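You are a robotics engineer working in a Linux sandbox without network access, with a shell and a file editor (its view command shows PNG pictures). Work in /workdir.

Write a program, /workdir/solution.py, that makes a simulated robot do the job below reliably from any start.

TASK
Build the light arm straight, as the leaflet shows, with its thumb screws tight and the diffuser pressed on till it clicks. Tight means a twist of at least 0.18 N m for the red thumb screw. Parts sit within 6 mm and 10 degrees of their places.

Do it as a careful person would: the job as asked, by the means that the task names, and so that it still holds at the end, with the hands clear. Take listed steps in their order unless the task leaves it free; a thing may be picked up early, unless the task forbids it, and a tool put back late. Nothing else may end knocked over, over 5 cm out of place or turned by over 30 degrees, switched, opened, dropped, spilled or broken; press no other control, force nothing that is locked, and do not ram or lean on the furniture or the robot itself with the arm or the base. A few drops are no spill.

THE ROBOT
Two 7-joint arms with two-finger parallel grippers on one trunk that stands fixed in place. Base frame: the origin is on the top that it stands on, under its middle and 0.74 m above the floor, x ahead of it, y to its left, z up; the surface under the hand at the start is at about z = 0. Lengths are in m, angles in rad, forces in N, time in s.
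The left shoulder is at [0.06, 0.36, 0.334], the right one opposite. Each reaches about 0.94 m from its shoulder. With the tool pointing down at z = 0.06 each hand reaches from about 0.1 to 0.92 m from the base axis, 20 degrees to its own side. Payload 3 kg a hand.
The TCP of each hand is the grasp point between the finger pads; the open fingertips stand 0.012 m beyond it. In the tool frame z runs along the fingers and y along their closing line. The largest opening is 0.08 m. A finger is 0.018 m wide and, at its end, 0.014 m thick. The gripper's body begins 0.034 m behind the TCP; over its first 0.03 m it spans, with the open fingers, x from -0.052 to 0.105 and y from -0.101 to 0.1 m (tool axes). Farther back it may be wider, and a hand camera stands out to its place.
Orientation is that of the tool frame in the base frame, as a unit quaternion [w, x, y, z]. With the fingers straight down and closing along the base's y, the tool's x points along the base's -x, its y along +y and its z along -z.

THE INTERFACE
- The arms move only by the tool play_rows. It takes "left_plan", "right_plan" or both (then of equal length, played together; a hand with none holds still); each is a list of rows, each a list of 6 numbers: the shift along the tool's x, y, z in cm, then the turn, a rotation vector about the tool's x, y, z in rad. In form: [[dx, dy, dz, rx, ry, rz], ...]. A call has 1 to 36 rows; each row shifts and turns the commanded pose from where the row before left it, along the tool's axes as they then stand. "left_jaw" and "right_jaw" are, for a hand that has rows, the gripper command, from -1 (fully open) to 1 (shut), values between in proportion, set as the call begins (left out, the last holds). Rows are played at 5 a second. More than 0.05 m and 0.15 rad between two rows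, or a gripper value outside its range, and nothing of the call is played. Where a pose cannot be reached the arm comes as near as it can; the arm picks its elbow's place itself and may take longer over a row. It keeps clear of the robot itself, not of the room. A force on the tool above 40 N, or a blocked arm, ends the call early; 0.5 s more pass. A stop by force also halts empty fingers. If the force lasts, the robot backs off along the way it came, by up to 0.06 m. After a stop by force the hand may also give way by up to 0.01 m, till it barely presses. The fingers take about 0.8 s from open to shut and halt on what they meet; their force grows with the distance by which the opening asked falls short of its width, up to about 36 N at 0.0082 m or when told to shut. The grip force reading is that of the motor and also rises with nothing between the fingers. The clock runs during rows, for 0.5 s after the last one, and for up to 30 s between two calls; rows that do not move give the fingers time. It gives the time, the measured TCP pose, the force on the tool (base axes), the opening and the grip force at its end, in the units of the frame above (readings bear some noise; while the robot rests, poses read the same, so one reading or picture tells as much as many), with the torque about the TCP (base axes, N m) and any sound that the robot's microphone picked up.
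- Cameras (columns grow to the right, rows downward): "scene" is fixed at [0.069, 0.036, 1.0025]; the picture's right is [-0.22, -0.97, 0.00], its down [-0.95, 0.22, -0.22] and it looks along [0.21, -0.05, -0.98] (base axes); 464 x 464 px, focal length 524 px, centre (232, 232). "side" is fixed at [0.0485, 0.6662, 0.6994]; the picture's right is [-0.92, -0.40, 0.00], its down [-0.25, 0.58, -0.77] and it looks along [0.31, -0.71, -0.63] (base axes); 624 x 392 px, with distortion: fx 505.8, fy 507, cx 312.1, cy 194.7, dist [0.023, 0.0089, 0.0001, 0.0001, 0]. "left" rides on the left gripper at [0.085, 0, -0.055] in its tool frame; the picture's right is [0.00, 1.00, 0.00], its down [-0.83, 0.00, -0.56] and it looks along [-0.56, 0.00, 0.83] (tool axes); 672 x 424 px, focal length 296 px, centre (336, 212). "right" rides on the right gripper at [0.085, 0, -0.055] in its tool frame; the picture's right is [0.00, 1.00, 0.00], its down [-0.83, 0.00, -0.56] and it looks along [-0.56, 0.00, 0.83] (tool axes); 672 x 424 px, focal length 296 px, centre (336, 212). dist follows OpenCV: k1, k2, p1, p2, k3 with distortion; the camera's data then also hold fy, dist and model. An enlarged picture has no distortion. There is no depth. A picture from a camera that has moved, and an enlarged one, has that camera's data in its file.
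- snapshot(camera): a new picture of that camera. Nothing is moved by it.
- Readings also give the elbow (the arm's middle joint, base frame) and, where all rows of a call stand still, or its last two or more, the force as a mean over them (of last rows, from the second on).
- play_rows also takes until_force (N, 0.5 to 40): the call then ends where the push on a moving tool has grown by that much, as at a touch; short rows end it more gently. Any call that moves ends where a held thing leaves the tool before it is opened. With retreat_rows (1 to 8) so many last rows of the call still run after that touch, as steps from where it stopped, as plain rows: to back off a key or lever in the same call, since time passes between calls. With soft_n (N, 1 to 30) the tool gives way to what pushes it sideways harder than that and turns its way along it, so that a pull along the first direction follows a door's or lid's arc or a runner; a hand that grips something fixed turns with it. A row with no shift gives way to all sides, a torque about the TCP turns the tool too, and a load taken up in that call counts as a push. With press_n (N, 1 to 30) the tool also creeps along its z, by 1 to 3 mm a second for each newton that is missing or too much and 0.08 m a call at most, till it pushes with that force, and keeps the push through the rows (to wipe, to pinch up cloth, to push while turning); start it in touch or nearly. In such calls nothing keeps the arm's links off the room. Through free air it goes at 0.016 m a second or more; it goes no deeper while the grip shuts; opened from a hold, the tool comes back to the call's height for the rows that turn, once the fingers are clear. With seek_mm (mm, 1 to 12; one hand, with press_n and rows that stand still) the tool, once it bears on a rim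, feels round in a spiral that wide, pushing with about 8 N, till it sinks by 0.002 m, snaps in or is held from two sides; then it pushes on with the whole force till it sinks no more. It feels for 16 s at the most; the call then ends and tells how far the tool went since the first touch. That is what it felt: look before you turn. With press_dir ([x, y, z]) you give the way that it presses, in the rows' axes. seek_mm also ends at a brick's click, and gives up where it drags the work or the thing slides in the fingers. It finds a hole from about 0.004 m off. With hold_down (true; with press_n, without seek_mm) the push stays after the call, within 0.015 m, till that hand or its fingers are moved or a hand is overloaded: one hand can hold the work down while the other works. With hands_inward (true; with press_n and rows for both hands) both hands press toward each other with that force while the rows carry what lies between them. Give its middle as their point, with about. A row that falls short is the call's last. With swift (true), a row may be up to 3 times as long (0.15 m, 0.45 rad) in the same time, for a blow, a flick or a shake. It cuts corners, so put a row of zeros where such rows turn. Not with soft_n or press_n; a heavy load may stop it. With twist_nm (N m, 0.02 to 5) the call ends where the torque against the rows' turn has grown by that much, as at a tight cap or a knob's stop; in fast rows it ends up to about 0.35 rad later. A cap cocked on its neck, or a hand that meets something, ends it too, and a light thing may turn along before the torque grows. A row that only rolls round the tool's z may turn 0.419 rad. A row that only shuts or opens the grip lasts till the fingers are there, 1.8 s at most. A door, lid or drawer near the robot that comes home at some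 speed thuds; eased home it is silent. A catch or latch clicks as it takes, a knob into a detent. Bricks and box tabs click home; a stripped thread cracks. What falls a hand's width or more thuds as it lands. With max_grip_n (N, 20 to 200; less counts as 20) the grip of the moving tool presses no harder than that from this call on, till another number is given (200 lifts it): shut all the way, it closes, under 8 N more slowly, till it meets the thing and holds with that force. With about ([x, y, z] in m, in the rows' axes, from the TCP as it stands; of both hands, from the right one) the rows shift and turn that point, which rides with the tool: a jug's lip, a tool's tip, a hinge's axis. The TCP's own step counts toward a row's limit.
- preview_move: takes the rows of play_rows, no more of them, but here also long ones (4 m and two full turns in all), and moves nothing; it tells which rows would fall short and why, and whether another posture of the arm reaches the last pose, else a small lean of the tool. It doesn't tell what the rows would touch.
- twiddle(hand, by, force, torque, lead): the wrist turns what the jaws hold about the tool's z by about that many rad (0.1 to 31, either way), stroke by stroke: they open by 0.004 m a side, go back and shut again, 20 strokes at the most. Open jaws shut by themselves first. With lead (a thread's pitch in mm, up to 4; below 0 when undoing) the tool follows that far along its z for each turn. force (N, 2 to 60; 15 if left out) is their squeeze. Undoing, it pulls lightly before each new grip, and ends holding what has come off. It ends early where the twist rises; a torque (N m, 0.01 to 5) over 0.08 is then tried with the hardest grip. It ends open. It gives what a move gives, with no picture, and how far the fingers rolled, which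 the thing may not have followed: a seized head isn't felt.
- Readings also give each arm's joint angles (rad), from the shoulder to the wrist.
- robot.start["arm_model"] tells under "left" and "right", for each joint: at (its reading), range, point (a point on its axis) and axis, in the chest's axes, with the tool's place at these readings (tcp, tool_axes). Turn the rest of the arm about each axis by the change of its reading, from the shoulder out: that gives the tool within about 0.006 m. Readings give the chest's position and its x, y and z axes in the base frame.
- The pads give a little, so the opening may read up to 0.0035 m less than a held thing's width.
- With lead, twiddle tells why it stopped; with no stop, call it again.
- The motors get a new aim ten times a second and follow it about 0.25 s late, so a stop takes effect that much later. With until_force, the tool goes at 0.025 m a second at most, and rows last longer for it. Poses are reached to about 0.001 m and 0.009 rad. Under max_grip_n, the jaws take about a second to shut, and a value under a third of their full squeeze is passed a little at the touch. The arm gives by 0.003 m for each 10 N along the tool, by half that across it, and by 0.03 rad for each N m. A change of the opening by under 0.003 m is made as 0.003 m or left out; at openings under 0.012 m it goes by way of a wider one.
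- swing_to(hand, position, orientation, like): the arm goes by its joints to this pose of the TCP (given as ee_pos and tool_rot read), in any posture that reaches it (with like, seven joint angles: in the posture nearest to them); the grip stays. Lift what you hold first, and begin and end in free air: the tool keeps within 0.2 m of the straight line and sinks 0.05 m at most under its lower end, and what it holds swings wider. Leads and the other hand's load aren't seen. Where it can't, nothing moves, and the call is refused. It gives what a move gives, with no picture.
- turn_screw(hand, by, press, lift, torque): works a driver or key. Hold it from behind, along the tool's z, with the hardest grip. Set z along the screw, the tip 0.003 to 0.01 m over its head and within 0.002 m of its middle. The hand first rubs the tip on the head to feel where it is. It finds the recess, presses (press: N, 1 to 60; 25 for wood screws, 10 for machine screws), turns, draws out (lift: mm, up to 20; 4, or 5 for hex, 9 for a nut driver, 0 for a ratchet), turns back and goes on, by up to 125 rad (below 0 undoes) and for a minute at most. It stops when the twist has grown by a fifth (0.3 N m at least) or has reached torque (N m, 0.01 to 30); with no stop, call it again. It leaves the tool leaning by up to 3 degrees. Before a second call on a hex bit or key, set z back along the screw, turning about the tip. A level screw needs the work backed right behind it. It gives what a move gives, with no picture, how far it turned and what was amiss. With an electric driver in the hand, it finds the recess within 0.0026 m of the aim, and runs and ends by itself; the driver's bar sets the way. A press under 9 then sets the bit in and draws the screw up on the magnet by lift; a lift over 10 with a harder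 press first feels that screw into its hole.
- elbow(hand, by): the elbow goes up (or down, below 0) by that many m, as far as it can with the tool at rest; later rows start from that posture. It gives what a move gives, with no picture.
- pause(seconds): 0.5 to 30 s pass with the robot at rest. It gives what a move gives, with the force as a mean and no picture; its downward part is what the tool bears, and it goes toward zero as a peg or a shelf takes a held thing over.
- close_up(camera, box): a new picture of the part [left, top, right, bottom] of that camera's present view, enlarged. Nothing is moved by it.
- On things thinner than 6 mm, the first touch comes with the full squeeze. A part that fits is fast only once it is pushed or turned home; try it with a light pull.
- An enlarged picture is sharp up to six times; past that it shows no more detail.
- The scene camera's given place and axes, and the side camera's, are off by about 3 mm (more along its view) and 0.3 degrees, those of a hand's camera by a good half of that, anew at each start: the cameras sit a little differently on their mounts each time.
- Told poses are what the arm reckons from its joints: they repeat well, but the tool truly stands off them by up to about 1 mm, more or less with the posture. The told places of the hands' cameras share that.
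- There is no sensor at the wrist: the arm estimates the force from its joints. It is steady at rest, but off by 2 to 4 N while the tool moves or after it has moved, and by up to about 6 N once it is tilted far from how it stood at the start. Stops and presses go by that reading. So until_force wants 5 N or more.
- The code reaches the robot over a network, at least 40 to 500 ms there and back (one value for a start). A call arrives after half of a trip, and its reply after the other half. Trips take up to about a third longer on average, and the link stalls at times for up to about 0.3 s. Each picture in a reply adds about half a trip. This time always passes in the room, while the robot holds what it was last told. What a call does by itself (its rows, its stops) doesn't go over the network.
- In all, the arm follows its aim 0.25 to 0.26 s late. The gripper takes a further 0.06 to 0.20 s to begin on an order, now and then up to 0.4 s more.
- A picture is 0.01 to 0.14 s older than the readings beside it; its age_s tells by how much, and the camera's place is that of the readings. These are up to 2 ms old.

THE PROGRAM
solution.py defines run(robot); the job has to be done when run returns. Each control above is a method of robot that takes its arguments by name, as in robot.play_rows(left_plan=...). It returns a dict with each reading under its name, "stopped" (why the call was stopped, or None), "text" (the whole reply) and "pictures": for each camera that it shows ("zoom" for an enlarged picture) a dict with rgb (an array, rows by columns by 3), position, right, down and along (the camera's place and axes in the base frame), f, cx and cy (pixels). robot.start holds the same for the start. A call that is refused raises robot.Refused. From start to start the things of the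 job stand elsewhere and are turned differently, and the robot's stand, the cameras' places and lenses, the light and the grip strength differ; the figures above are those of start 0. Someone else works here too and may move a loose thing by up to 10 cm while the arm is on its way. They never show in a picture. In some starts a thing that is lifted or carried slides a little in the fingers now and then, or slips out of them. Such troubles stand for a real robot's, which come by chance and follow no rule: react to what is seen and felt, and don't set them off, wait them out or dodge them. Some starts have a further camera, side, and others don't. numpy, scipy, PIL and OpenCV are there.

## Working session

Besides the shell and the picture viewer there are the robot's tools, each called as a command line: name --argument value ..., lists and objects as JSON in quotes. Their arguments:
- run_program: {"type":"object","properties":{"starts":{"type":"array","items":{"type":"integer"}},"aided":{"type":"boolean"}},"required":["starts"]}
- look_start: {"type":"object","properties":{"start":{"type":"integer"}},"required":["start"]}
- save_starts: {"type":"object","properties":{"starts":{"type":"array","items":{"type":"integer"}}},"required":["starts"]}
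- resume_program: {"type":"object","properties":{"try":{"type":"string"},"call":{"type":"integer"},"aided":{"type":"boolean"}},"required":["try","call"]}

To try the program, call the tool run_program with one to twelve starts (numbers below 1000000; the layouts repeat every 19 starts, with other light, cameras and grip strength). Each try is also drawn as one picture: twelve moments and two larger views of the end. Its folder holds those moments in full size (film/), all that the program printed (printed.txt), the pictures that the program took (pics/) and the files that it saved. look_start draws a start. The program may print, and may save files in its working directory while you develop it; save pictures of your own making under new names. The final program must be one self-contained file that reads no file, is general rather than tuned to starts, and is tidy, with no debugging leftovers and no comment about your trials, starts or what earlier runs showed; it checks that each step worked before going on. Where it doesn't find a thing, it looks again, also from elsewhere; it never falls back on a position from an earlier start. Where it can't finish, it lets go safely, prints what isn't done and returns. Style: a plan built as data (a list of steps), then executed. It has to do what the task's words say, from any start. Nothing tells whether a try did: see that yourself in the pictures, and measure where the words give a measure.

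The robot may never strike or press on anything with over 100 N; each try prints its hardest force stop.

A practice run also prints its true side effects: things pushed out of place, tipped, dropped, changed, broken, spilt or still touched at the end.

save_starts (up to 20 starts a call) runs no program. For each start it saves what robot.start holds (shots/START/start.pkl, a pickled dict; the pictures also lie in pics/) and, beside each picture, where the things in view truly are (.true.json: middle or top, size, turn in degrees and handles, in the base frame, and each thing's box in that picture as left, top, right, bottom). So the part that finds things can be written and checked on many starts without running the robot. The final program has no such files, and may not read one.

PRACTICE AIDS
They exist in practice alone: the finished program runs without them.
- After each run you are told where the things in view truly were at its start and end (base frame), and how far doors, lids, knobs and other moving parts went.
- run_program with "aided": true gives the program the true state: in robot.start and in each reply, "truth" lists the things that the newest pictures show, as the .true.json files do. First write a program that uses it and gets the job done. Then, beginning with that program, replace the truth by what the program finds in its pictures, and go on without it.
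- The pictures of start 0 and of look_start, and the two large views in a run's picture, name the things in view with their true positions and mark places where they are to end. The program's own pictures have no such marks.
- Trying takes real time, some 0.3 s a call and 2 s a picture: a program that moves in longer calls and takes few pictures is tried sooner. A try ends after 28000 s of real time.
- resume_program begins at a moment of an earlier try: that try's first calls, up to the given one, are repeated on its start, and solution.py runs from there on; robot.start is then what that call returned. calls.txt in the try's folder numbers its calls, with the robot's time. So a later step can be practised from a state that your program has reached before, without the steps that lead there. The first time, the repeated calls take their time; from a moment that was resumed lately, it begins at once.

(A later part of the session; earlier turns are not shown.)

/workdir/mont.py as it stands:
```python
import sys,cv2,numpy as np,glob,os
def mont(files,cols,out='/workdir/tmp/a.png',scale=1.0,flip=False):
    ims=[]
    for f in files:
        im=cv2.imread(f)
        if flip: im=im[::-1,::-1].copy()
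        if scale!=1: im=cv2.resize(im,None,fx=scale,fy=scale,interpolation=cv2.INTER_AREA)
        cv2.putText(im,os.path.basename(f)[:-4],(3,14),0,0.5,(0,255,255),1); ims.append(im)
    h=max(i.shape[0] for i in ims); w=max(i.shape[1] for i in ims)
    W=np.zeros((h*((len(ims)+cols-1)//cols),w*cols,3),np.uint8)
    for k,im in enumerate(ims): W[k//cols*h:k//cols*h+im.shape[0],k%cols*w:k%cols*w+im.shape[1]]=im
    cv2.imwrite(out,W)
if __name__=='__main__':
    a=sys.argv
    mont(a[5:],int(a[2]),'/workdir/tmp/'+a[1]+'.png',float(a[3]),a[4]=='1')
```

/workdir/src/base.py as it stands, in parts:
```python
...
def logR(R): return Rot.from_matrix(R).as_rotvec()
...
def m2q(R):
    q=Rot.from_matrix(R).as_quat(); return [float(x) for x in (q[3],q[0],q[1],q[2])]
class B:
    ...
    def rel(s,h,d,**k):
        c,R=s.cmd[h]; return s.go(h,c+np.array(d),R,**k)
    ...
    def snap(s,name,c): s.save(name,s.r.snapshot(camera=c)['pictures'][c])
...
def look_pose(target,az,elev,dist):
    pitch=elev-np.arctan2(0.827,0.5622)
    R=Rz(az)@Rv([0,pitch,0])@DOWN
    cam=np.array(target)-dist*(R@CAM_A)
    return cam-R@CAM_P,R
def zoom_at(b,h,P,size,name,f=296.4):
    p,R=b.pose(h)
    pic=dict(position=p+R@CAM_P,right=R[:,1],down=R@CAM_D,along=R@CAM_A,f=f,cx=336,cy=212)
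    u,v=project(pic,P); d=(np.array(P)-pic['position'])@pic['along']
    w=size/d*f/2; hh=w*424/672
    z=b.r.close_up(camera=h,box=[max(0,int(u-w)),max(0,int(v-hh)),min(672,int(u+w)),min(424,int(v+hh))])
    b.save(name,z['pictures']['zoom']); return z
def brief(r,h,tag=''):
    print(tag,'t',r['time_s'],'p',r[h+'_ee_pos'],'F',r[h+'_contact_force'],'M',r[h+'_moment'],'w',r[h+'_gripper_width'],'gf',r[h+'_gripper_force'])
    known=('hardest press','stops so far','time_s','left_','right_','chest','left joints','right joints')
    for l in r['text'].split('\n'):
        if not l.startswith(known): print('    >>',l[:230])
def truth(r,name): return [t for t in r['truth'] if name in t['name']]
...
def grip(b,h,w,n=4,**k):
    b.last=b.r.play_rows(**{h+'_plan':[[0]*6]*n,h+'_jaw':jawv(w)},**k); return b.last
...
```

View /workdir/tmp/a.png

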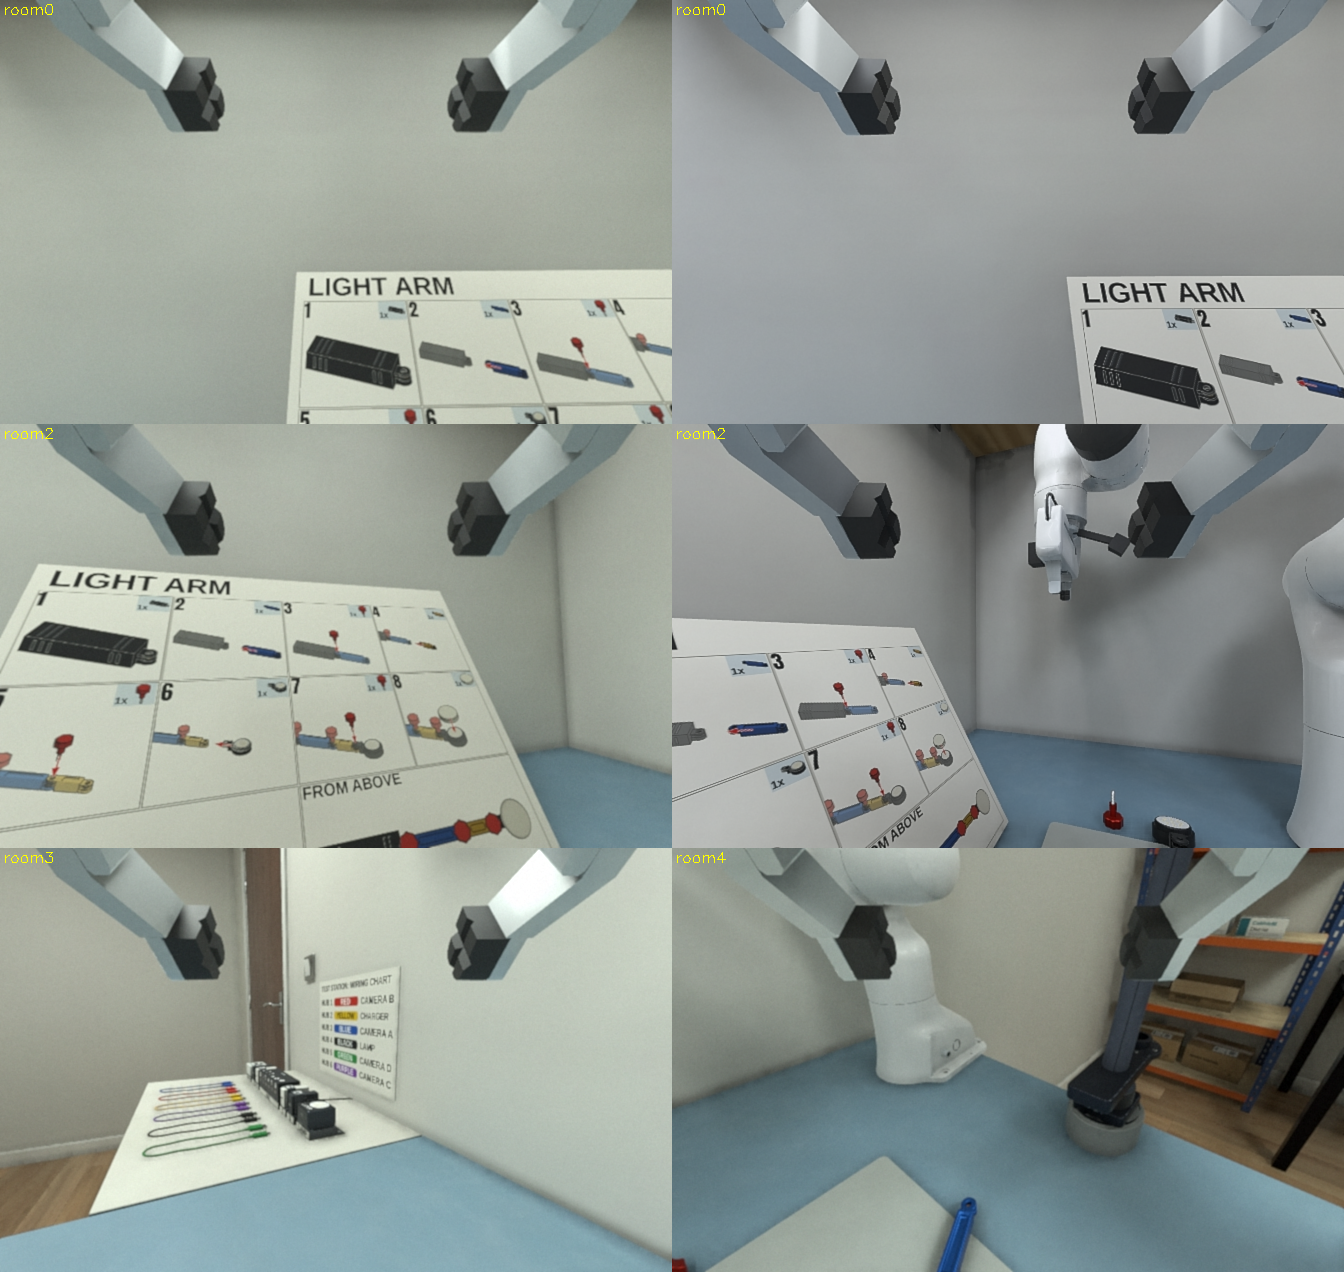

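```bash
cd /workdir; cat > src/kin.py <<'EOF'
# ---------------------------------------------------------------- geometry
HANDS = ("left", "right")
UP = np.array([0.0, 0.0, 1.0])


def unit(v):
    v = np.asarray(v, float)
    return v / np.maximum(np.linalg.norm(v, axis=-1, keepdims=True), 1e-12)


def rot(v):
    return Rotation.from_rotvec(v).as_matrix()


def rotvec(R):
    return Rotation.from_matrix(R).as_rotvec()


def pose(p=(0, 0, 0), R=np.eye(3)):
    T = np.eye(4)
    T[:3, :3], T[:3, 3] = R, p
    return T


def turn(x=0.0, y=0.0, z=0.0):
    return pose(R=rot([x, y, z]))


def inv(T):
    return pose(-T[:3, :3].T @ T[:3, 3], T[:3, :3].T)


def apply(T, P):
    return np.asarray(P, float) @ T[:3, :3].T + T[:3, 3]


def moved(T, d):
    return pose(d) @ T


def yaw_of(T):
    return np.arctan2(T[1, 0], T[0, 0])


def wrap(a):
    return (a + np.pi) % (2 * np.pi) - np.pi


def gap(A, B):
    """Distance and angle between two poses."""
    return np.linalg.norm(A[:3, 3] - B[:3, 3]), np.linalg.norm(rotvec(A[:3, :3].T @ B[:3, :3]))


def frame(p, z, x):
    """The pose at p with this z axis and its x axis as near to x as can be."""
    z = unit(z)
    x = unit(np.asarray(x, float) - np.dot(x, z) * z)
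    return pose(p, np.column_stack([x, np.cross(z, x), z]))


def tool_down(p, heading):
    """Fingers straight down, the hand's camera looking along this heading."""
    return frame(p, -UP, [-np.cos(heading), -np.sin(heading), 0])


# ---------------------------------------------------------------- kinematics
# The left arm is the mirror image of the right one.
DH_A = (0, 0, 0, 0.0825, -0.0825, 0, 0.088)
DH_D = (0.333, 0, 0.316, 0, 0.384, 0, 0)
DH_TWIST = np.pi / 2 * np.array([0, -1, 1, 1, -1, 1, 1])
JOINT_SIGN = np.array([1, 1, 1, -1, 1, -1, 1])
JOINT_ZERO = np.array([0, 0, 0, 0, 0, np.pi, np.pi / 4])
JOINT_LOW = np.array([-2.862, -1.727, -2.862, 0.105, -2.862, -0.575, -3.647])
JOINT_HIGH = np.array([2.862, 1.727, 2.862, 3.036, 2.862, 3.124, 2.076])
ARM_BASE = pose([0.06, -0.36, 0.0008])
FLANGE = pose([0, 0, 0.207]) @ turn(z=3 * np.pi / 4)
MIRROR = np.diag([1.0, -1.0, 1.0, 1.0])


def joint_frame(i, angle):
    c, s = np.cos(angle), np.sin(angle)
    ca, sa = np.cos(DH_TWIST[i]), np.sin(DH_TWIST[i])
    T = np.zeros((len(angle), 4, 4))
    T[:, 0, 0], T[:, 0, 1], T[:, 0, 3] = c, -s, DH_A[i]
    T[:, 1, 0], T[:, 1, 1], T[:, 1, 2], T[:, 1, 3] = s * ca, c * ca, -sa, -sa * DH_D[i]
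    T[:, 2, 0], T[:, 2, 1], T[:, 2, 2], T[:, 2, 3] = s * sa, c * sa, ca, ca * DH_D[i]
    T[:, 3, 3] = 1
    return T


def link_frames(hand, q):
    """Frames of the base, the seven links and the tool for each row of q."""
    angle = np.atleast_2d(q) * JOINT_SIGN + JOINT_ZERO
    frames = [np.broadcast_to(ARM_BASE, (len(angle), 4, 4))]
    for i in range(7):
        frames.append(frames[-1] @ joint_frame(i, angle[:, i]))
    frames = np.stack(frames + [frames[-1] @ FLANGE], 1)
    if hand == "left":
        frames = MIRROR @ frames
        frames[:, 8] = frames[:, 8] @ MIRROR
    return frames


def tool_at(hand, q):
    return link_frames(hand, q)[0, 8]


def postures(hand, T, last_joint=None):
    """All joint vectors (elbow bent the usual way) that put the tool at T."""
    if hand == "left":
        T = MIRROR @ T @ MIRROR
    if last_joint is None:
        last_joint = np.arange(JOINT_LOW[6], JOINT_HIGH[6], 0.03)
    a7 = np.tile(last_joint + JOINT_ZERO[6], 2)
    branch = np.repeat([1.0, -1.0], len(last_joint))
    F6 = inv(ARM_BASE) @ T @ inv(FLANGE) @ np.linalg.inv(joint_frame(6, a7))
    to_shoulder = np.einsum("nji,nj->ni", F6[:, :3, :3], [0, 0, DH_D[0]] - F6[:, :3, 3])
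    upper, fore = np.hypot(DH_D[2], DH_A[3]), np.hypot(DH_D[4], DH_A[3])
    with np.errstate(invalid="ignore"):
        inner = np.arccos((upper ** 2 + fore ** 2 - (to_shoulder ** 2).sum(1)) / (2 * upper * fore))
        a4 = inner + np.arctan2(DH_D[2], DH_A[3]) + np.arctan2(DH_D[4], DH_A[3]) - 2 * np.pi
        across = DH_A[3] * (1 - np.cos(a4)) - DH_D[2] * np.sin(a4)
        along = DH_A[3] * np.sin(a4) - DH_D[2] * np.cos(a4) - DH_D[4]
        x, y, z = to_shoulder.T
        a6 = np.arctan2(x, y) + branch * np.arccos(along / np.hypot(x, y))
    a5 = np.arctan2(z / across, (x * np.cos(a6) - y * np.sin(a6)) / across)
    ok = np.isfinite(a6)
    F6, a4, a5, a6, a7 = F6[ok], a4[ok], a5[ok], a6[ok], a7[ok]
    lower = joint_frame(3, a4) @ joint_frame(4, a5) @ joint_frame(5, a6)
    R3 = F6[:, :3, :3] @ lower[:, :3, :3].transpose(0, 2, 1)
    found = []
    for s in (1, -1):
        a1 = np.arctan2(s * R3[:, 1, 2], s * R3[:, 0, 2])
        a2 = s * np.arccos(np.clip(R3[:, 2, 2], -1, 1))
        a3 = np.arctan2(s * R3[:, 2, 1], -s * R3[:, 2, 0])
        found.append((np.column_stack([a1, a2, a3, a4, a5, a6, a7]) - JOINT_ZERO) * JOINT_SIGN)
    middle = (JOINT_LOW + JOINT_HIGH) / 2
    q = middle + wrap(np.vstack(found) - middle)
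    return q[((q > JOINT_LOW) & (q < JOINT_HIGH)).all(1)]
EOF
cat > src/head.py <<'EOF'
import cv2
import numpy as np
from scipy.spatial.transform import Rotation

EOF
cat > t1.py <<'EOF'
exec(open('src/head.py').read()+open('src/kin.py').read())
import pickle,time
np.set_printoptions(precision=4,suppress=True,linewidth=170)
for i in range(3):
    s=pickle.load(open(f'shots/{i}/start.pkl','rb'))
    for h in HANDS:
        q=np.array(s['arm_model'][h]['at']); T=tool_at(h,q)
        print(h,T[:3,3]-s[h+'_ee_pos'],T[:3,:3].ravel(), link_frames(h,q)[0,4,:3,3]-s[h+'_elbow'])
        t=time.time(); Q=postures(h,T); t=time.time()-t
        e=np.abs(link_frames(h,Q)[:,8]-T).max() if len(Q) else None
        print(len(Q),e,t,np.abs(postures(h,T,np.array([q[6]]))-q).max(1))
EOF
python3 t1.py
```

```text
left [-0.     -0.0001 -0.0003] [-1.     -0.0031 -0.0003 -0.0031  1.     -0.0023  0.0003 -0.0023 -1.    ] [ 0.0003  0.0001 -0.0003]
127 1.9135084142196668e-15 0.0010223388671875 [0.]
right [-0.0001  0.0001 -0.0002] [-1.      0.0002 -0.0009  0.0002  1.      0.0012  0.0009  0.0012 -1.    ] [-0.0001 -0.0001 -0.0002]
87 1.5002105460681925e-15 0.00047969818115234375 [0.]
left [-0.0002 -0.0003 -0.0003] [-1.     -0.0008  0.0003 -0.0008  1.      0.0003 -0.0003  0.0003 -1.    ] [ 0.0005 -0.0005 -0.0006]
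108 1.5345255448273587e-15 0.0005800724029541016 [0.]
right [-0.0001 -0.0002 -0.0003] [-1.     -0.0015 -0.0001 -0.0015  1.     -0.0005  0.0001 -0.0005 -1.    ] [-0.0003 -0.0002  0.    ]
116 1.5163651584382265e-15 0.0007257461547851562 [0.]
left [ 0.     -0.0004 -0.0005] [-1.      0.0012 -0.0012  0.0012  1.      0.0003  0.0012  0.0003 -1.    ] [-0.0003  0.0003 -0.0001]
106 1.8962695996771473e-15 0.0005743503570556641 [0.]
right [ 0.     -0.0002 -0.0002] [-1.     -0.0001  0.0001 -0.0001  1.     -0.     -0.0001 -0.     -1.    ] [-0.     -0.0005 -0.0003]
115 1.909618838925875e-15 0.0005233287811279297 [0.]
```

```bash
cd /workdir; sed -i 's/0.06, -0.36, 0.0008/0.06, -0.36, 0.001/' src/kin.py; cat > src/e6.py <<'EOF'
def best(h,T,near=None):
    Q=postures(h,T)
    if not len(Q): return None
    m=np.minimum(Q-JOINT_LOW,JOINT_HIGH-Q)
    c=(0.05/m).sum(1)+Q[:,2]**2+0.3*Q[:,4]**2+0.2*Q[:,0]**2
    return Q[np.argmin(c)]
def swing(b,h,T,q=None):
    q=best(h,T) if q is None else q
    t0=b.last['time_s']
    try: b.last=b.r.swing_to(hand=h,position=[float(x) for x in T[:3,3]],orientation=m2q(T[:3,:3]),like=[float(x) for x in q])
    except b.r.Refused as e: print('REFUSED',h,T[:3,3],e); return False
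    b.cmd[h]=(T[:3,3].copy(),T[:3,:3].copy())
    print('swing',h,'dt %.1f'%(b.last['time_s']-t0),'q',q,'dq',np.array(b.last[h+'_joint angles'])-q,'err',(b.pose(h)[0]-T[:3,3])*1000, logR(b.pose(h)[1]@T[:3,:3].T)*1000)
    brief(b.last,h) if b.last['stopped'] else None
    return True
def qq(b,h): return np.array(b.last[h+'_joint angles'])
def run(robot):
    b=B(robot); S=robot.start
    swing(b,'left',tool_down([0.42,0.40,0.33],0)); swing(b,'right',tool_down([0.42,-0.40,0.33],0))
    print(b.last['text'])
    h='right'
    for k,(p,hd,e) in enumerate([([0.36,-0.05,0.15],0,0),([0.36,-0.05,0.15],1.57,0.35),([0.36,0.1,0.15],-1.57,-0.35),([0.3,-0.1,0.15],2.8,0)]):
        T=tool_down(p,hd); q=best(h,T)
        if e: Q=postures(h,T); Q=Q[np.abs(Q-q).max(1)<1.2]; q=Q[np.argmin(np.abs(Q[:,2]-e))]
        swing(b,h,T,q)
        for d,st in [((0,0,0),1),((0,0,-0.06),0.02),((0,0,0),1),((0,0,-0.003),1),((0.001,0,0),1),((0.0005,0,0),1),((0,0.0005,0),1),((0,0.0005,0),1),((0,0,0.063),0.02)]:
            b.rel(h,d,step=st); print('  ',d,'err',(b.pose(h)[0]-b.cmd[h][0])*1000,logR(b.pose(h)[1]@b.cmd[h][1].T)*1000,'dq',qq(b,h)-q)
    swing(b,'right',tool_down([0.42,-0.40,0.33],0))
    # handover clearance
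    M=np.array([0.35,0.0,0.17])
    a=np.radians(50); A=frame(M,[0,-np.sin(a),-np.cos(a)],[0,1,-1e-3])
    swing(b,'left',A); grip(b,'left',0.009)
    grip(b,'right',0.045)
    for ang in (120,100,90,80,72,65):
        t=np.radians(ang)-a; z=np.array([0,np.sin(t),-np.cos(t)])
        Bp=frame(M-z*0.12,z,[0,-1,-1])
        if swing(b,'right',Bp):
            print(ang,robot.preview_move(right_plan=[[0,0,8,0,0,0]]+[[0,0,0.2,0,0,0]]*15)['text'])
    t=np.radians(100)-a; z=np.array([0,np.sin(t),-np.cos(t)])
    swing(b,'right',frame(M-z*0.12,z,[0,-1,-1])); b.rel('right',z*0.097,step=0.01); b.snap('h','scene'); b.snap('hs','side'); b.snap('hr','right'); b.snap('hl','left')
    brief(b.last,'right')
EOF
cat src/head.py src/kin.py src/base.py src/e6.py > solution.py
```

```text
(no output)
```

run_program --starts '[0]'

```text
start 0: the program ran to its end; ended at 90 s after 64 calls; force stops 0; side effects: none; picture: runs/009_start0/film.png
truly, at the start (base frame, m): long blue arm middle [0.274, 0.22, 0.017], turned -30.0 degrees; short gold arm middle [0.283, -0.009, 0.017], turned 68.0 degrees; video lamp middle [0.238, 0.126, 0.018], turned 36.0 degrees; red thumb screw middle [0.42, 0.087, 0.021], turned 48.0 degrees; red thumb screw middle [0.509, -0.037, 0.013], turned -15.0 degrees; red thumb screw middle [0.263, -0.123, 0.021], turned -157.0 degrees; white diffuser middle [0.301, -0.199, 0.016], turned -71.0 degrees; light arm leaflet middle [0.628, 0.018, 0.133], turned -90.0 degrees; screw holder middle [0.433, -0.05, 0.019], turned -90.0 degrees; hand grip middle [0.365, 0.146, 0.019], turned -90.0 degrees
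truly, at the end (base frame, m): long blue arm middle [0.274, 0.22, 0.017], turned -30.0 degrees; short gold arm middle [0.283, -0.009, 0.017], turned 68.0 degrees; video lamp middle [0.238, 0.126, 0.018], turned 36.0 degrees; red thumb screw middle [0.42, 0.087, 0.021], turned 48.0 degrees; red thumb screw middle [0.509, -0.037, 0.013], turned -15.0 degrees; red thumb screw middle [0.263, -0.123, 0.021], turned -157.0 degrees; white diffuser middle [0.301, -0.199, 0.016], turned -71.0 degrees; light arm board middle [0.345, 0.03, 0.008], turned -90.0 degrees; screw holder middle [0.433, -0.05, 0.019], turned -90.0 degrees; hand grip middle [0.365, 0.146, 0.019], turned -90.0 degrees; light arm leaflet middle [0.628, 0.018, 0.133], turned -90.0 degrees
.2453  0.0201 -0.0077 -0.0961 -0.2355  0.064 ]
   (0.0005, 0, 0) err [-0.5 -0.1 -0.3] [0.3398 1.9702 2.0924] dq [-0.0474  0.2453  0.0201 -0.0077 -0.0961 -0.2355  0.064 ]
   (0, 0.0005, 0) err [-0.3  0.2  0. ] [0.3398 1.9702 2.0924] dq [-0.0474  0.2463  0.0201 -0.0087 -0.0981 -0.2345  0.065 ]
   (0, 0.0005, 0) err [-0.3 -0.4  0. ] [0.3398 1.9702 2.0924] dq [-0.0474  0.2463  0.0201 -0.0087 -0.0981 -0.2345  0.065 ]
   (0, 0, 0.063) err [-0.5 -0.2  0.4] [2.31   1.6303 2.0924] dq [-0.0244  0.0023  0.0261 -0.0037  0.0139  0.0015 -0.012 ]
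swing right dt 3.6 q [-0.1032 -0.5788 -0.007   2.6362 -0.0043  1.0842 -0.107 ] dq [-0.0048 -0.0022  0.007   0.0008  0.0013 -0.0022  0.004 ] err [0.  0.  0.1] [-4. -2. -6.]
swing left dt 3.1 q [-0.491   0.5604  0.9039  2.6625 -1.2009 -0.4313 -0.077 ] dq [-0.012  -0.0004  0.0141  0.0045  0.0139  0.0103 -0.012 ] err [-0.4 -0.   0.3] [ 7.3552 -1.2816  0.5976]
swing right dt 4.3 q [-0.3214 -0.2654  0.6359  2.892   1.7367  1.2657 -2.627 ] dq [ 0.0594  0.0124 -0.0619 -0.     -0.0067 -0.0177 -0.001 ] err [-0.1    -0.2369 -0.2424] [-0.626   1.9691 -0.3472]
120 every row is in reach
swing right dt 2.8 q [ 0.6349 -0.4214 -0.0567  2.858   1.4053  0.6855 -2.147 ] dq [-0.0099  0.0004  0.0077 -0.001  -0.0043  0.0075  0.004 ] err [-0.2     0.0253  0.0655] [-1.0336  3.8452  1.793 ]
100 every row is in reach
swing right dt 1.7 q [ 0.6584 -0.4445  0.0223  2.8229  1.138   0.5935 -1.817 ] dq [-0.0044  0.0015  0.0017 -0.0009  0.002   0.0055 -0.003 ] err [0.     0.1345 0.0747] [2.1901 0.3617 3.1425]
90 every row is in reach
swing right dt 1.7 q [ 0.6885 -0.4325  0.0548  2.7703  0.7936  0.5782 -1.457 ] dq [-0.0005 -0.0005  0.0012 -0.0003 -0.0046 -0.0002  0.003 ] err [0.    0.1   0.377] [-1.7566 -1.7312  0.9995]
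80 every row is in reach
swing right dt 1.7 q [ 0.7196 -0.3987  0.0572  2.7041  0.5173  0.6238 -1.187 ] dq [-0.0026  0.0007  0.0018  0.0009  0.0027 -0.0028  0.    ] err [ 0.1     0.2528 -0.0621] [ 1.6661 -0.8485 -3.0463]
72 every row is in reach
swing right dt 1.5 q [ 0.7021 -0.3526  0.1057  2.6246  0.3384  0.7049 -1.007 ] dq [-0.0061 -0.0004  0.0073 -0.0016 -0.0054  0.0021  0.005 ] err [-0.2     0.0583 -0.0111] [-5.0171 -1.4027 -0.1847]
65 every row is in reach
swing right dt 2.8 q [ 0.6349 -0.4214 -0.0567  2.858   1.4053  0.6855 -2.147 ] dq [ 0.0021  0.0004  0.0007 -0.001  -0.0003 -0.0045 -0.003 ] err [ 0.1     0.1253 -0.0345] [-2.316  -3.76    1.3685]
 t 88.3 p [0.3499, -0.0175, 0.1849] F [3.0, -3.7, 0.3] M [0.02, 0.27, -0.04] w 0.045 gf 0.1
```

```bash
cd /workdir; cut -c1-250 runs/009_start0/printed.txt | grep -v -e '^left_' -e '^right_' -e '^chest'
```

```text
swing left dt 1.2 q [-0.1032 -0.5788 -0.007   2.6362 -0.0043  1.0842 -0.107 ] dq [ 0.0052  0.0008 -0.009  -0.0012  0.0013 -0.0022  0.002 ] err [0.3 0.5 0. ] [-6. -2.  4.]
swing right dt 2.4 q [-0.1032 -0.5788 -0.007   2.6362 -0.0043  1.0842 -0.107 ] dq [ 0.0072  0.0008 -0.003  -0.0012 -0.0077 -0.0002  0.004 ] err [ 0.2 -0.1 -0.2] [-6.  0.  4.]
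time_s: 3.6
swing right dt 3.0 q [-0.5049 -0.0063  1.3085  2.6266  0.0122  0.5167  0.793 ] dq [ 0.1229  0.0043 -0.1215 -0.0016 -0.0192  0.0033  0.022 ] err [-0.6  0.3 -0.2] [-7.9999 -2.     -4.    ]
   (0, 0, 0) err [-0.3 -0.1 -0.3] [-6. -2. -4.] dq [ 0.1229  0.0043 -0.1215 -0.0016 -0.0192  0.0033  0.019 ]
   (0, 0, -0.06) err [0.1 0.1 0. ] [ 2.  4. -2.] dq [ 0.3109  0.3153 -0.4205 -0.0386 -0.6142 -0.0927  0.439 ]
   (0, 0, 0) err [ 0.  -0.3  0.1] [ 2.  4. -2.] dq [ 0.3109  0.3133 -0.4205 -0.0366 -0.6122 -0.0957  0.437 ]
   (0, 0, -0.003) err [ 0.1 -0.1  0.3] [2. 4. 0.] dq [ 0.3249  0.3243 -0.4375 -0.0386 -0.6302 -0.0997  0.45  ]
   (0.001, 0, 0) err [-0.3 -0.4  0.2] [ 2.  4. -2.] dq [ 0.3249  0.3243 -0.4395 -0.0396 -0.6302 -0.0997  0.448 ]
   (0.0005, 0, 0) err [-0.9 -0.4  0.1] [ 2.  4. -2.] dq [ 0.3249  0.3243 -0.4395 -0.0396 -0.6302 -0.0997  0.448 ]
   (0, 0.0005, 0) err [-0.1  0.2  0. ] [ 2.  4. -2.] dq [ 0.3289  0.3253 -0.4415 -0.0436 -0.6322 -0.0977  0.451 ]
   (0, 0.0005, 0) err [-0.2 -0.3  0. ] [ 2.  4. -2.] dq [ 0.3289  0.3253 -0.4415 -0.0436 -0.6322 -0.0977  0.451 ]
   (0, 0, 0.063) err [-0.2  0.3  0.4] [4. 4. 0.] dq [-0.0331  0.0133  0.0285 -0.0056 -0.0152  0.0013  0.01  ]
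swing right dt 3.8 q [ 1.273  -0.0018 -0.4714  2.6266 -0.0017  0.5166 -0.767 ] dq [-1.334   0.0038  1.3334 -0.0016 -0.0013  0.0014  0.003 ] err [ 0.3  0.1 -0.5] [-2.8288  0.0011 -2.0325]
   (0, 0, 0) err [ 0.3  0.1 -0.5] [-2.8288  0.0011 -2.0325] dq [-1.334   0.0038  1.3334 -0.0016 -0.0013  0.0014  0.004 ]
   (0, 0, -0.06) err [-0.5  0.7 -0.1] [-2.8288  0.0011 -2.0325] dq [-1.24    0.2428  1.1644 -0.0226 -0.4243 -0.1326  0.31  ]
   (0, 0, 0) err [-0.2  0.  -0.3] [-2.8288  0.0011 -2.0325] dq [-1.242   0.2448  1.1644 -0.0206 -0.4243 -0.1346  0.308 ]
   (0, 0, -0.003) err [0.1 0.2 0. ] [-1.4139  1.415  -2.0325] dq [-1.233   0.2528  1.1524 -0.0246 -0.4403 -0.1396  0.32  ]
   (0.001, 0, 0) err [ 0.  -0.3  0.1] [-2.8288  0.0011 -2.0325] dq [-1.233   0.2528  1.1504 -0.0256 -0.4403 -0.1376  0.318 ]
   (0.0005, 0, 0) err [-0.5 -0.2  0.1] [-2.8288  0.0011 -2.0325] dq [-1.233   0.2528  1.1504 -0.0256 -0.4403 -0.1376  0.318 ]
   (0, 0.0005, 0) err [-0.4  0.2  0. ] [-1.4139  1.415  -2.0325] dq [-1.231   0.2568  1.1504 -0.0276 -0.4413 -0.1366  0.32  ]
   (0, 0.0005, 0) err [-0.4 -0.2  0.1] [-2.8288  0.0011 -2.0325] dq [-1.231   0.2568  1.1504 -0.0276 -0.4413 -0.1366  0.32  ]
   (0, 0, 0.063) err [-0.8  0.3  0. ] [-1.4139  1.415  -2.0325] dq [-1.359   0.0048  1.3584 -0.0066 -0.0033  0.0034  0.006 ]
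swing right dt 4.8 q [ 0.6747  0.2908  0.3154  2.2228 -0.1481  0.6469 -3.617 ] dq [ 0.0133 -0.0008 -0.0114 -0.0008  0.0121  0.0011 -0.008 ] err [-0.5  0.1 -0.1] [-0.0011  2.8288  2.0325]
   (0, 0, 0) err [-0.4  0.1  0.1] [ 1.4127  4.2438 -0.7963] dq [ 0.0133 -0.0008 -0.0114 -0.0008  0.0121  0.0011 -0.006 ]
   (0, 0, -0.06) err [0.  0.3 0.1] [ 1.4139  1.415  -0.7963] dq [ 0.0303  0.1352 -0.0434 -0.0078 -0.0699 -0.1219  0.05  ]
   (0, 0, 0) err [-0.2  0.2 -0.3] [-0.0011  2.8289 -0.7963] dq [ 0.0303  0.1352 -0.0434 -0.0058 -0.0699 -0.1219  0.05  ]
   (0, 0, -0.003) err [-0.3 -0.2  0.3] [-0.0011  2.8289 -0.7963] dq [-0.0117  0.1472 -0.0044 -0.0078 -0.1089 -0.1229  0.076 ]
   (0.001, 0, 0) err [ 0.1  0.2 -0.1] [-0.0011  2.8289 -0.7963] dq [-0.0117  0.1492 -0.0044 -0.0128 -0.1089 -0.1219  0.074 ]
   (0.0005, 0, 0) err [-0.5  0.1 -0.2] [-0.0011  2.8289 -0.7963] dq [-0.0117  0.1492 -0.0044 -0.0118 -0.1089 -0.1219  0.074 ]
   (0, 0.0005, 0) err [-0.5 -0.4 -0.2] [-0.0011  2.8289 -0.7963] dq [-0.0117  0.1492 -0.0044 -0.0118 -0.1089 -0.1219  0.074 ]
   (0, 0.0005, 0) err [-0.3 -0.1 -0.3] [-0.0011  2.8289 -0.7963] dq [-0.0117  0.1512 -0.0044 -0.0148 -0.1089 -0.1199  0.074 ]
   (0, 0, 0.063) err [-0.2 -0.5  0.4] [ 1.4127  4.2438 -0.7963] dq [-0.0687  0.0092  0.0666 -0.0058 -0.0279  0.0061  0.018 ]
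swing right dt 3.1 q [ 0.6754 -0.2083  0.1679  2.8697  0.0751  0.4785 -2.027 ] dq [-0.0144 -0.0027  0.0151  0.0013  0.0119 -0.0005 -0.01  ] err [-0.1 -0.7  0.2] [ 2.3114  1.6314 -2.1891]
   (0, 0, 0) err [ 0.1 -0.5  0.3] [0.3398 1.9702 2.0924] dq [-0.0154 -0.0007  0.0151  0.0013  0.0119  0.0015 -0.012 ]
   (0, 0, -0.06) err [ 0.2  0.1 -0.2] [ 0.3401  1.9718 -0.2177] dq [-0.0454  0.2323  0.0221 -0.0057 -0.0871 -0.2255  0.058 ]
   (0, 0, 0) err [ 0.  -0.1  0. ] [0.3398 1.9702 2.0924] dq [-0.0454  0.2313  0.0241 -0.0037 -0.0851 -0.2255  0.058 ]
   (0, 0, -0.003) err [0.  0.  0.1] [0.3398 1.9702 2.0924] dq [-0.0454  0.2453  0.0201 -0.0057 -0.0961 -0.2355  0.065 ]
   (0.001, 0, 0) err [ 0.  -0.1 -0.2] [ 0.3401  1.9718 -0.2177] dq [-0.0474  0.2453  0.0201 -0.0077 -0.0961 -0.2355  0.064 ]
   (0.0005, 0, 0) err [-0.5 -0.1 -0.3] [0.3398 1.9702 2.0924] dq [-0.0474  0.2453  0.0201 -0.0077 -0.0961 -0.2355  0.064 ]
   (0, 0.0005, 0) err [-0.3  0.2  0. ] [0.3398 1.9702 2.0924] dq [-0.0474  0.2463  0.0201 -0.0087 -0.0981 -0.2345  0.065 ]
   (0, 0.0005, 0) err [-0.3 -0.4  0. ] [0.3398 1.9702 2.0924] dq [-0.0474  0.2463  0.0201 -0.0087 -0.0981 -0.2345  0.065 ]
   (0, 0, 0.063) err [-0.5 -0.2  0.4] [2.31   1.6303 2.0924] dq [-0.0244  0.0023  0.0261 -0.0037  0.0139  0.0015 -0.012 ]
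swing right dt 3.6 q [-0.1032 -0.5788 -0.007   2.6362 -0.0043  1.0842 -0.107 ] dq [-0.0048 -0.0022  0.007   0.0008  0.0013 -0.0022  0.004 ] err [0.  0.  0.1] [-4. -2. -6.]
swing left dt 3.1 q [-0.491   0.5604  0.9039  2.6625 -1.2009 -0.4313 -0.077 ] dq [-0.012  -0.0004  0.0141  0.0045  0.0139  0.0103 -0.012 ] err [-0.4 -0.   0.3] [ 7.3552 -1.2816  0.5976]
swing right dt 4.3 q [-0.3214 -0.2654  0.6359  2.892   1.7367  1.2657 -2.627 ] dq [ 0.0594  0.0124 -0.0619 -0.     -0.0067 -0.0177 -0.001 ] err [-0.1    -0.2369 -0.2424] [-0.626   1.9691 -0.3472]
120 every row is in reach
swing right dt 2.8 q [ 0.6349 -0.4214 -0.0567  2.858   1.4053  0.6855 -2.147 ] dq [-0.0099  0.0004  0.0077 -0.001  -0.0043  0.0075  0.004 ] err [-0.2     0.0253  0.0655] [-1.0336  3.8452  1.793 ]
100 every row is in reach
swing right dt 1.7 q [ 0.6584 -0.4445  0.0223  2.8229  1.138   0.5935 -1.817 ] dq [-0.0044  0.0015  0.0017 -0.0009  0.002   0.0055 -0.003 ] err [0.     0.1345 0.0747] [2.1901 0.3617 3.1425]
90 every row is in reach
swing right dt 1.7 q [ 0.6885 -0.4325  0.0548  2.7703  0.7936  0.5782 -1.457 ] dq [-0.0005 -0.0005  0.0012 -0.0003 -0.0046 -0.0002  0.003 ] err [0.    0.1   0.377] [-1.7566 -1.7312  0.9995]
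80 every row is in reach
swing right dt 1.7 q [ 0.7196 -0.3987  0.0572  2.7041  0.5173  0.6238 -1.187 ] dq [-0.0026  0.0007  0.0018  0.0009  0.0027 -0.0028  0.    ] err [ 0.1     0.2528 -0.0621] [ 1.6661 -0.8485 -3.0463]
72 every row is in reach
swing right dt 1.5 q [ 0.7021 -0.3526  0.1057  2.6246  0.3384  0.7049 -1.007 ] dq [-0.0061 -0.0004  0.0073 -0.0016 -0.0054  0.0021  0.005 ] err [-0.2     0.0583 -0.0111] [-5.0171 -1.4027 -0.1847]
65 every row is in reach
swing right dt 2.8 q [ 0.6349 -0.4214 -0.0567  2.858   1.4053  0.6855 -2.147 ] dq [ 0.0021  0.0004  0.0007 -0.001  -0.0003 -0.0045 -0.003 ] err [ 0.1     0.1253 -0.0345] [-2.316  -3.76    1.3685]
 t 88.3 p [0.3499, -0.0175, 0.1849] F [3.0, -3.7, 0.3] M [0.02, 0.27, -0.04] w 0.045 gf 0.1
```

```bash
cd /workdir/runs/009_start0; python3 ../../mont.py a 2 1 0 h.png hs.png hr.png hl.png
```

```text
(no output)
```

View /workdir/tmp/a.png

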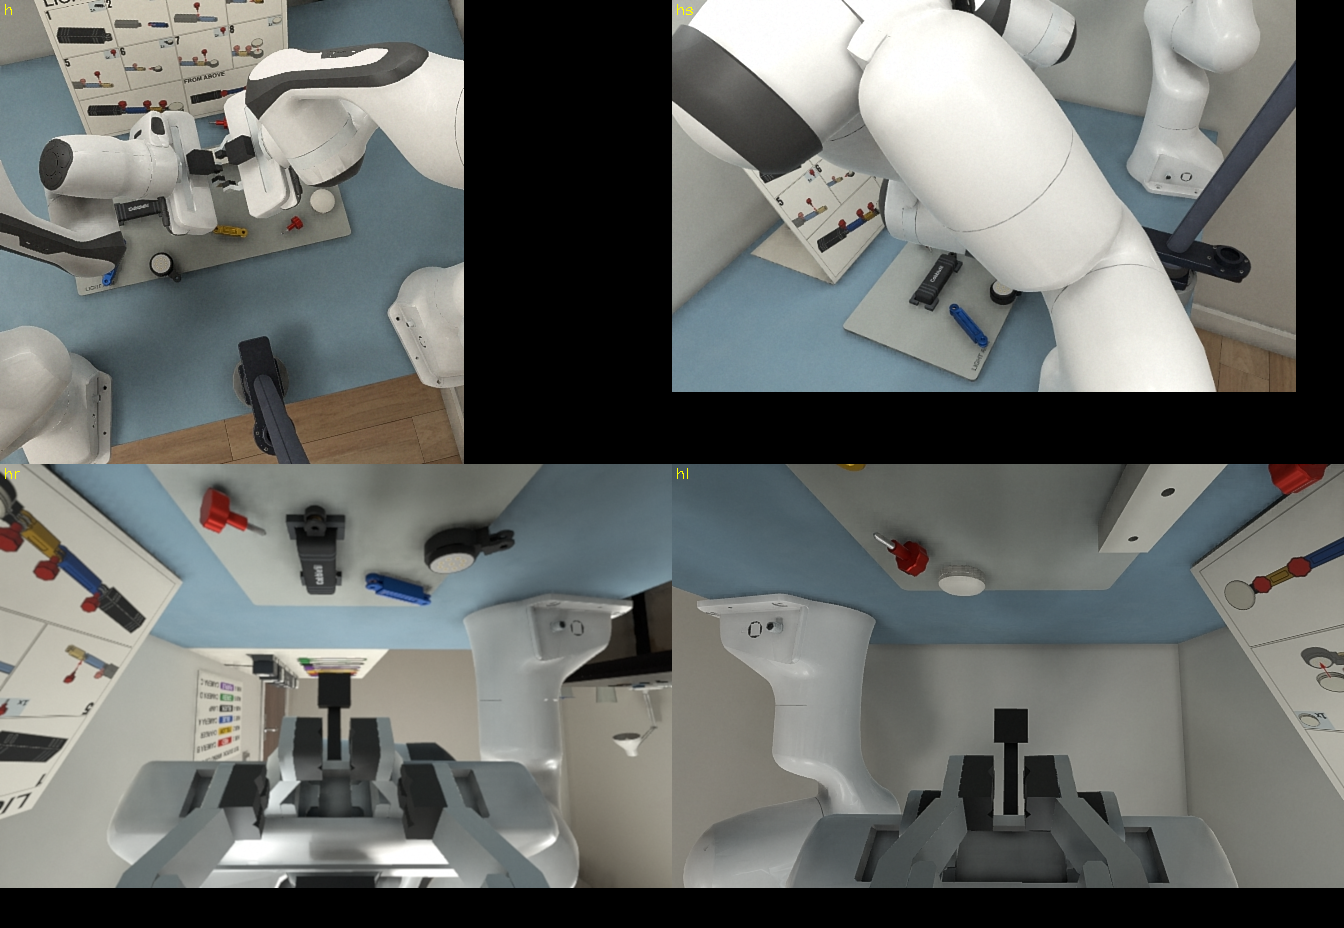

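```bash
cd /workdir; sed -n '1,15p' src/e6.py > src/sw.py; tail -3 src/sw.py; cat > src/e7.py <<'EOF'
def run(robot):
    b=B(robot); S=robot.start
    swing(b,'left',tool_down([0.42,0.40,0.33],0)); swing(b,'right',tool_down([0.42,-0.38,0.33],0))
    b.snap('fing_l','left'); b.snap('fing_r','right')
    h='right'
    s=[t for t in truth(S,'screw') if t['tilt']==0 and 'thumb' in t['name']][0]; c=np.array(s['centre'])
    p,R=look_pose(c+[0,0,0.022],0,np.radians(90),0.16); swing(b,h,pose(p,R)); zoom_at(b,h,c+[0,0,0.022],0.056,'knob_top')
    swing(b,h,tool_down([0.36,-0.15,0.2],0))
    p,R=look_pose([0.36,-0.05,0.27],-np.pi/2,0,0.25); swing(b,'left',pose(p,R))
    for name,t,z,off,size in [('screw',s,0.0575,0.02,0.085),('blue',truth(S,'blue')[0],0.033,0.017,0.11),('lamp',truth(S,'lamp')[0],0.03,0.012,0.09),('diff',truth(S,'diffuser')[0],0.028,0.012,0.085)]:
        c=np.array(t['centre']); y=np.radians(t['yaw']) if name in('blue','lamp') else 0
        if name=='blue': y+=np.pi
        if name=='lamp': c=c+0.0125*np.array([np.cos(y),np.sin(y),0]); z=0.024; off=0.006
        if name in('diff','screw'): swing(b,'left',tool_down([0.42,0.40,0.33],0))
        swing(b,h,tool_down([c[0],c[1],0.13],y)); grip(b,h,0.065 if name in('lamp','diff') else 0.04)
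        b.rel(h,[0,0,z-0.13],step=0.02); brief(grip(b,h,0,max_grip_n=20),h,name); b.rel(h,[0,0,0.13-z],step=0.02)
        b.snap(name+'_inhand',h)
        hd=np.pi/2 if name in('diff','screw') else 0
        swing(b,h,tool_down([0.36,-0.05,0.27+off],hd))
        swing(b,'left',pose(p,R))
        zoom_at(b,'left',[0.36+(-0.0125 if name=='lamp' else 0),-0.05,0.27],size,name+'_prof')
        if name=='diff':
            swing(b,h,frame([0.36,-0.05,0.27],[0,0.77,-0.64],[0,-1,-1])); zoom_at(b,'left',[0.36,-0.04,0.26],size,name+'_under')
        if name in('diff','screw'): swing(b,'left',tool_down([0.42,0.40,0.33],0))
        swing(b,h,tool_down([c[0],c[1],0.13],y)); b.rel(h,[0,0,z-0.13+0.02],step=0.02); b.rel(h,[0,0,-0.022],step=0.003,until_force=6); grip(b,h,0.065 if name in('lamp','diff') else 0.04); b.rel(h,[0,0,0.11],step=0.02)
        if name=='screw':
            swing(b,h,tool_down([0.36,-0.15,0.2],0)); swing(b,'left',pose(p,R))
EOF
cat src/head.py src/kin.py src/base.py src/sw.py src/e7.py > solution.py
```

```text
    print('swing',h,'dt %.1f'%(b.last['time_s']-t0),'q',q,'dq',np.array(b.last[h+'_joint angles'])-q,'err',(b.pose(h)[0]-T[:3,3])*1000, logR(b.pose(h)[1]@T[:3,:3].T)*1000)
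    brief(b.last,h) if b.last['stopped'] else None
    return True
```

run_program --starts '[15]' --aided true

```text
start 15: the program ran to its end; ended at 150 s after 72 calls; force stops 0; side effects: none; picture: runs/010_start15/film.png
truly, at the start (base frame, m): long blue arm middle [0.245, -0.031, 0.017], turned -150.0 degrees; short gold arm middle [0.354, 0.034, 0.017], turned 152.0 degrees; video lamp middle [0.357, -0.057, 0.018], turned 0.0 degrees; red thumb screw middle [0.433, 0.044, 0.036], turned -90.0 degrees; red thumb screw middle [0.408, 0.1, 0.021], turned -124.0 degrees; red thumb screw middle [0.419, -0.189, 0.013], turned -5.0 degrees; white diffuser middle [0.262, 0.102, 0.016], turned 27.0 degrees; light arm leaflet middle [0.59, 0.029, 0.133], turned -89.0 degrees; screw holder middle [0.433, 0.0, 0.019], turned -90.0 degrees; light arm board middle [0.345, 0.08, 0.008], turned -90.0 degrees; hand grip middle [0.365, 0.196, 0.019], turned -90.0 degrees
truly, at the end (base frame, m): long blue arm middle [0.245, -0.031, 0.017], turned -150.0 degrees; short gold arm middle [0.354, 0.034, 0.017], turned 152.0 degrees; video lamp middle [0.357, -0.057, 0.018], turned 0.0 degrees; red thumb screw middle [0.434, 0.044, 0.036], turned -90.0 degrees; red thumb screw middle [0.408, 0.1, 0.021], turned -124.0 degrees; red thumb screw middle [0.419, -0.189, 0.013], turned -5.0 degrees; white diffuser middle [0.302, 0.176, 0.016], turned 29.0 degrees; light arm board middle [0.345, 0.08, 0.008], turned -90.0 degrees; hand grip middle [0.365, 0.196, 0.019], turned -90.0 degrees; screw holder middle [0.433, 0.0, 0.019], turned -90.0 degrees; light arm leaflet middle [0.59, 0.029, 0.133], turned -89.0 degrees
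line, as far along as the tool got
swing right dt 1.5 q [ 0.5812  0.0599  0.1893  2.6234 -0.0254  0.4595  0.793 ] dq [ 0.1258  0.0011 -0.1243 -0.0024  0.0154  0.0035 -0.008 ] err [ 0.4 -0.5 -0.7] [-4.  2. -4.]
lamp t 89.4 p [0.369, -0.0567, 0.0237] F [-1.1, -0.7, 0.7] M [0.17, -0.06, 0.12] w 0.0452 gf 17.9
swing right dt 2.1 q [ 0.6576 -0.2795  0.1426  2.5278  0.0504  0.8911  0.763 ] dq [-0.0116  0.0015  0.0124 -0.0028  0.0006  0.0029  0.    ] err [ 0.3  0.  -0.2] [-4.  0. -2.]
swing left dt 1.1 q [ 0.5506 -0.574  -0.0997  2.8487  1.2743  0.8321 -2.027 ] dq [ 0.0084  0.     -0.0053 -0.0007 -0.0053 -0.0061  0.004 ] err [ 0.3     0.1724 -0.274 ] [ 4.0715 -0.5883  1.9119]
swing right dt 2.1 q [ 0.5812  0.0599  0.1893  2.6234 -0.0254  0.4595  0.793 ] dq [ 0.0258 -0.0009 -0.0253 -0.0004 -0.0026 -0.0005  0.003 ] err [0.2 0.1 0.2] [-2. -2.  0.]
STOP going to [ 0.3695 -0.057   0.022 ] t 101.4 p [0.3693, -0.0567, 0.0235] F [-1.3, -0.3, 1.3] M [0.15, -0.12, 0.19] w 0.0452 gf 17.3
    >> stopped in row 8 (right hand): the force on the tool changed by as much as was asked; the commanded pose now lies on the row's line, as far along as the tool got
swing left dt 3.6 q [-0.1032 -0.5788 -0.007   2.6362 -0.0043  1.0842 -0.107 ] dq [-0.0018 -0.0002 -0.     -0.0012 -0.0027  0.0018  0.001 ] err [-0.3  0.2  0.2] [2. 0. 0.]
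swing right dt 1.8 q [ 0.9727  0.2216  0.179   2.386  -0.0764  0.5387  1.213 ] dq [-0.0217  0.0014  0.022  -0.002  -0.0146  0.0043  0.012 ] err [0.1 0.4 0.4] [-2. -2.  0.]
diff t 118.1 p [0.2618, 0.1018, 0.0279] F [-0.1, -0.7, 0.6] M [0.17, 0.07, 0.05] w 0.0 gf 2.5
swing right dt 4.4 q [ 0.6994 -0.2874  0.1008  2.5199  0.0362  0.908  -0.797 ] dq [ 0.0056 -0.0006 -0.0068  0.0021 -0.0012 -0.002  -0.001 ] err [0.1 0.3 0.2] [ 4.2433 -1.4144  2.8288]
swing left dt 3.6 q [ 0.5506 -0.574  -0.0997  2.8487  1.2743  0.8321 -2.027 ] dq [ 0.0014  0.002  -0.0053 -0.0017 -0.0053  0.0039  0.001 ] err [ 0.4     0.3724 -0.074 ] [-0.3405  1.1762 -3.8224]
swing right dt 3.4 q [ 0.809  -0.3758 -0.1284  2.7632  1.3994  0.6078 -2.057 ] dq [-0.011   0.0008  0.0094 -0.0002  0.0036  0.0052 -0.006 ] err [ 0.1 -0.1  0. ] [ 0.6169 -2.4819  1.9602]
swing left dt 4.2 q [-0.1032 -0.5788 -0.007   2.6362 -0.0043  1.0842 -0.107 ] dq [-0.0028 -0.0002  0.002   0.0008 -0.0007 -0.0022  0.001 ] err [0.1 0.4 0. ] [ 2. -2.  2.]
swing right dt 5.4 q [ 0.9727  0.2216  0.179   2.386  -0.0764  0.5387  1.213 ] dq [-0.0147  0.0004  0.015  -0.002  -0.0026  0.0043 -0.003 ] err [0.  0.  0.2] [-2.  4.  6.]
```

```bash
cd /workdir/runs/010_start15; grep -v '^swing' printed.txt | cut -c1-200;  python3 ../../mont.py a 2 1 1 knob_top.png screw_prof.png blue_prof.png lamp_prof.png diff_prof.png diff_under.png; python3 ../../mont.py b 2 1 1 *_inhand.png
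```

```text
screw t 27.0 p [0.4327, 0.0444, 0.0574] F [-0.9, -0.6, 1.7] M [0.1, -0.06, 0.1] w 0.0247 gf 16.6
blue t 65.4 p [0.2451, -0.0314, 0.0328] F [-0.6, -1.0, 0.1] M [0.2, -0.12, 0.19] w 0.0151 gf 18.6
STOP going to [ 0.245 -0.031  0.031] t 77.2 p [0.2447, -0.0308, 0.0341] F [-1.6, -1.4, 1.4] M [0.21, -0.14, 0.15] w 0.0151 gf 18.6
    >> stopped in row 8 (right hand): the force on the tool changed by as much as was asked; the commanded pose now lies on the row's line, as far along as the tool got
lamp t 89.4 p [0.369, -0.0567, 0.0237] F [-1.1, -0.7, 0.7] M [0.17, -0.06, 0.12] w 0.0452 gf 17.9
STOP going to [ 0.3695 -0.057   0.022 ] t 101.4 p [0.3693, -0.0567, 0.0235] F [-1.3, -0.3, 1.3] M [0.15, -0.12, 0.19] w 0.0452 gf 17.3
    >> stopped in row 8 (right hand): the force on the tool changed by as much as was asked; the commanded pose now lies on the row's line, as far along as the tool got
diff t 118.1 p [0.2618, 0.1018, 0.0279] F [-0.1, -0.7, 0.6] M [0.17, 0.07, 0.05] w 0.0 gf 2.5
```

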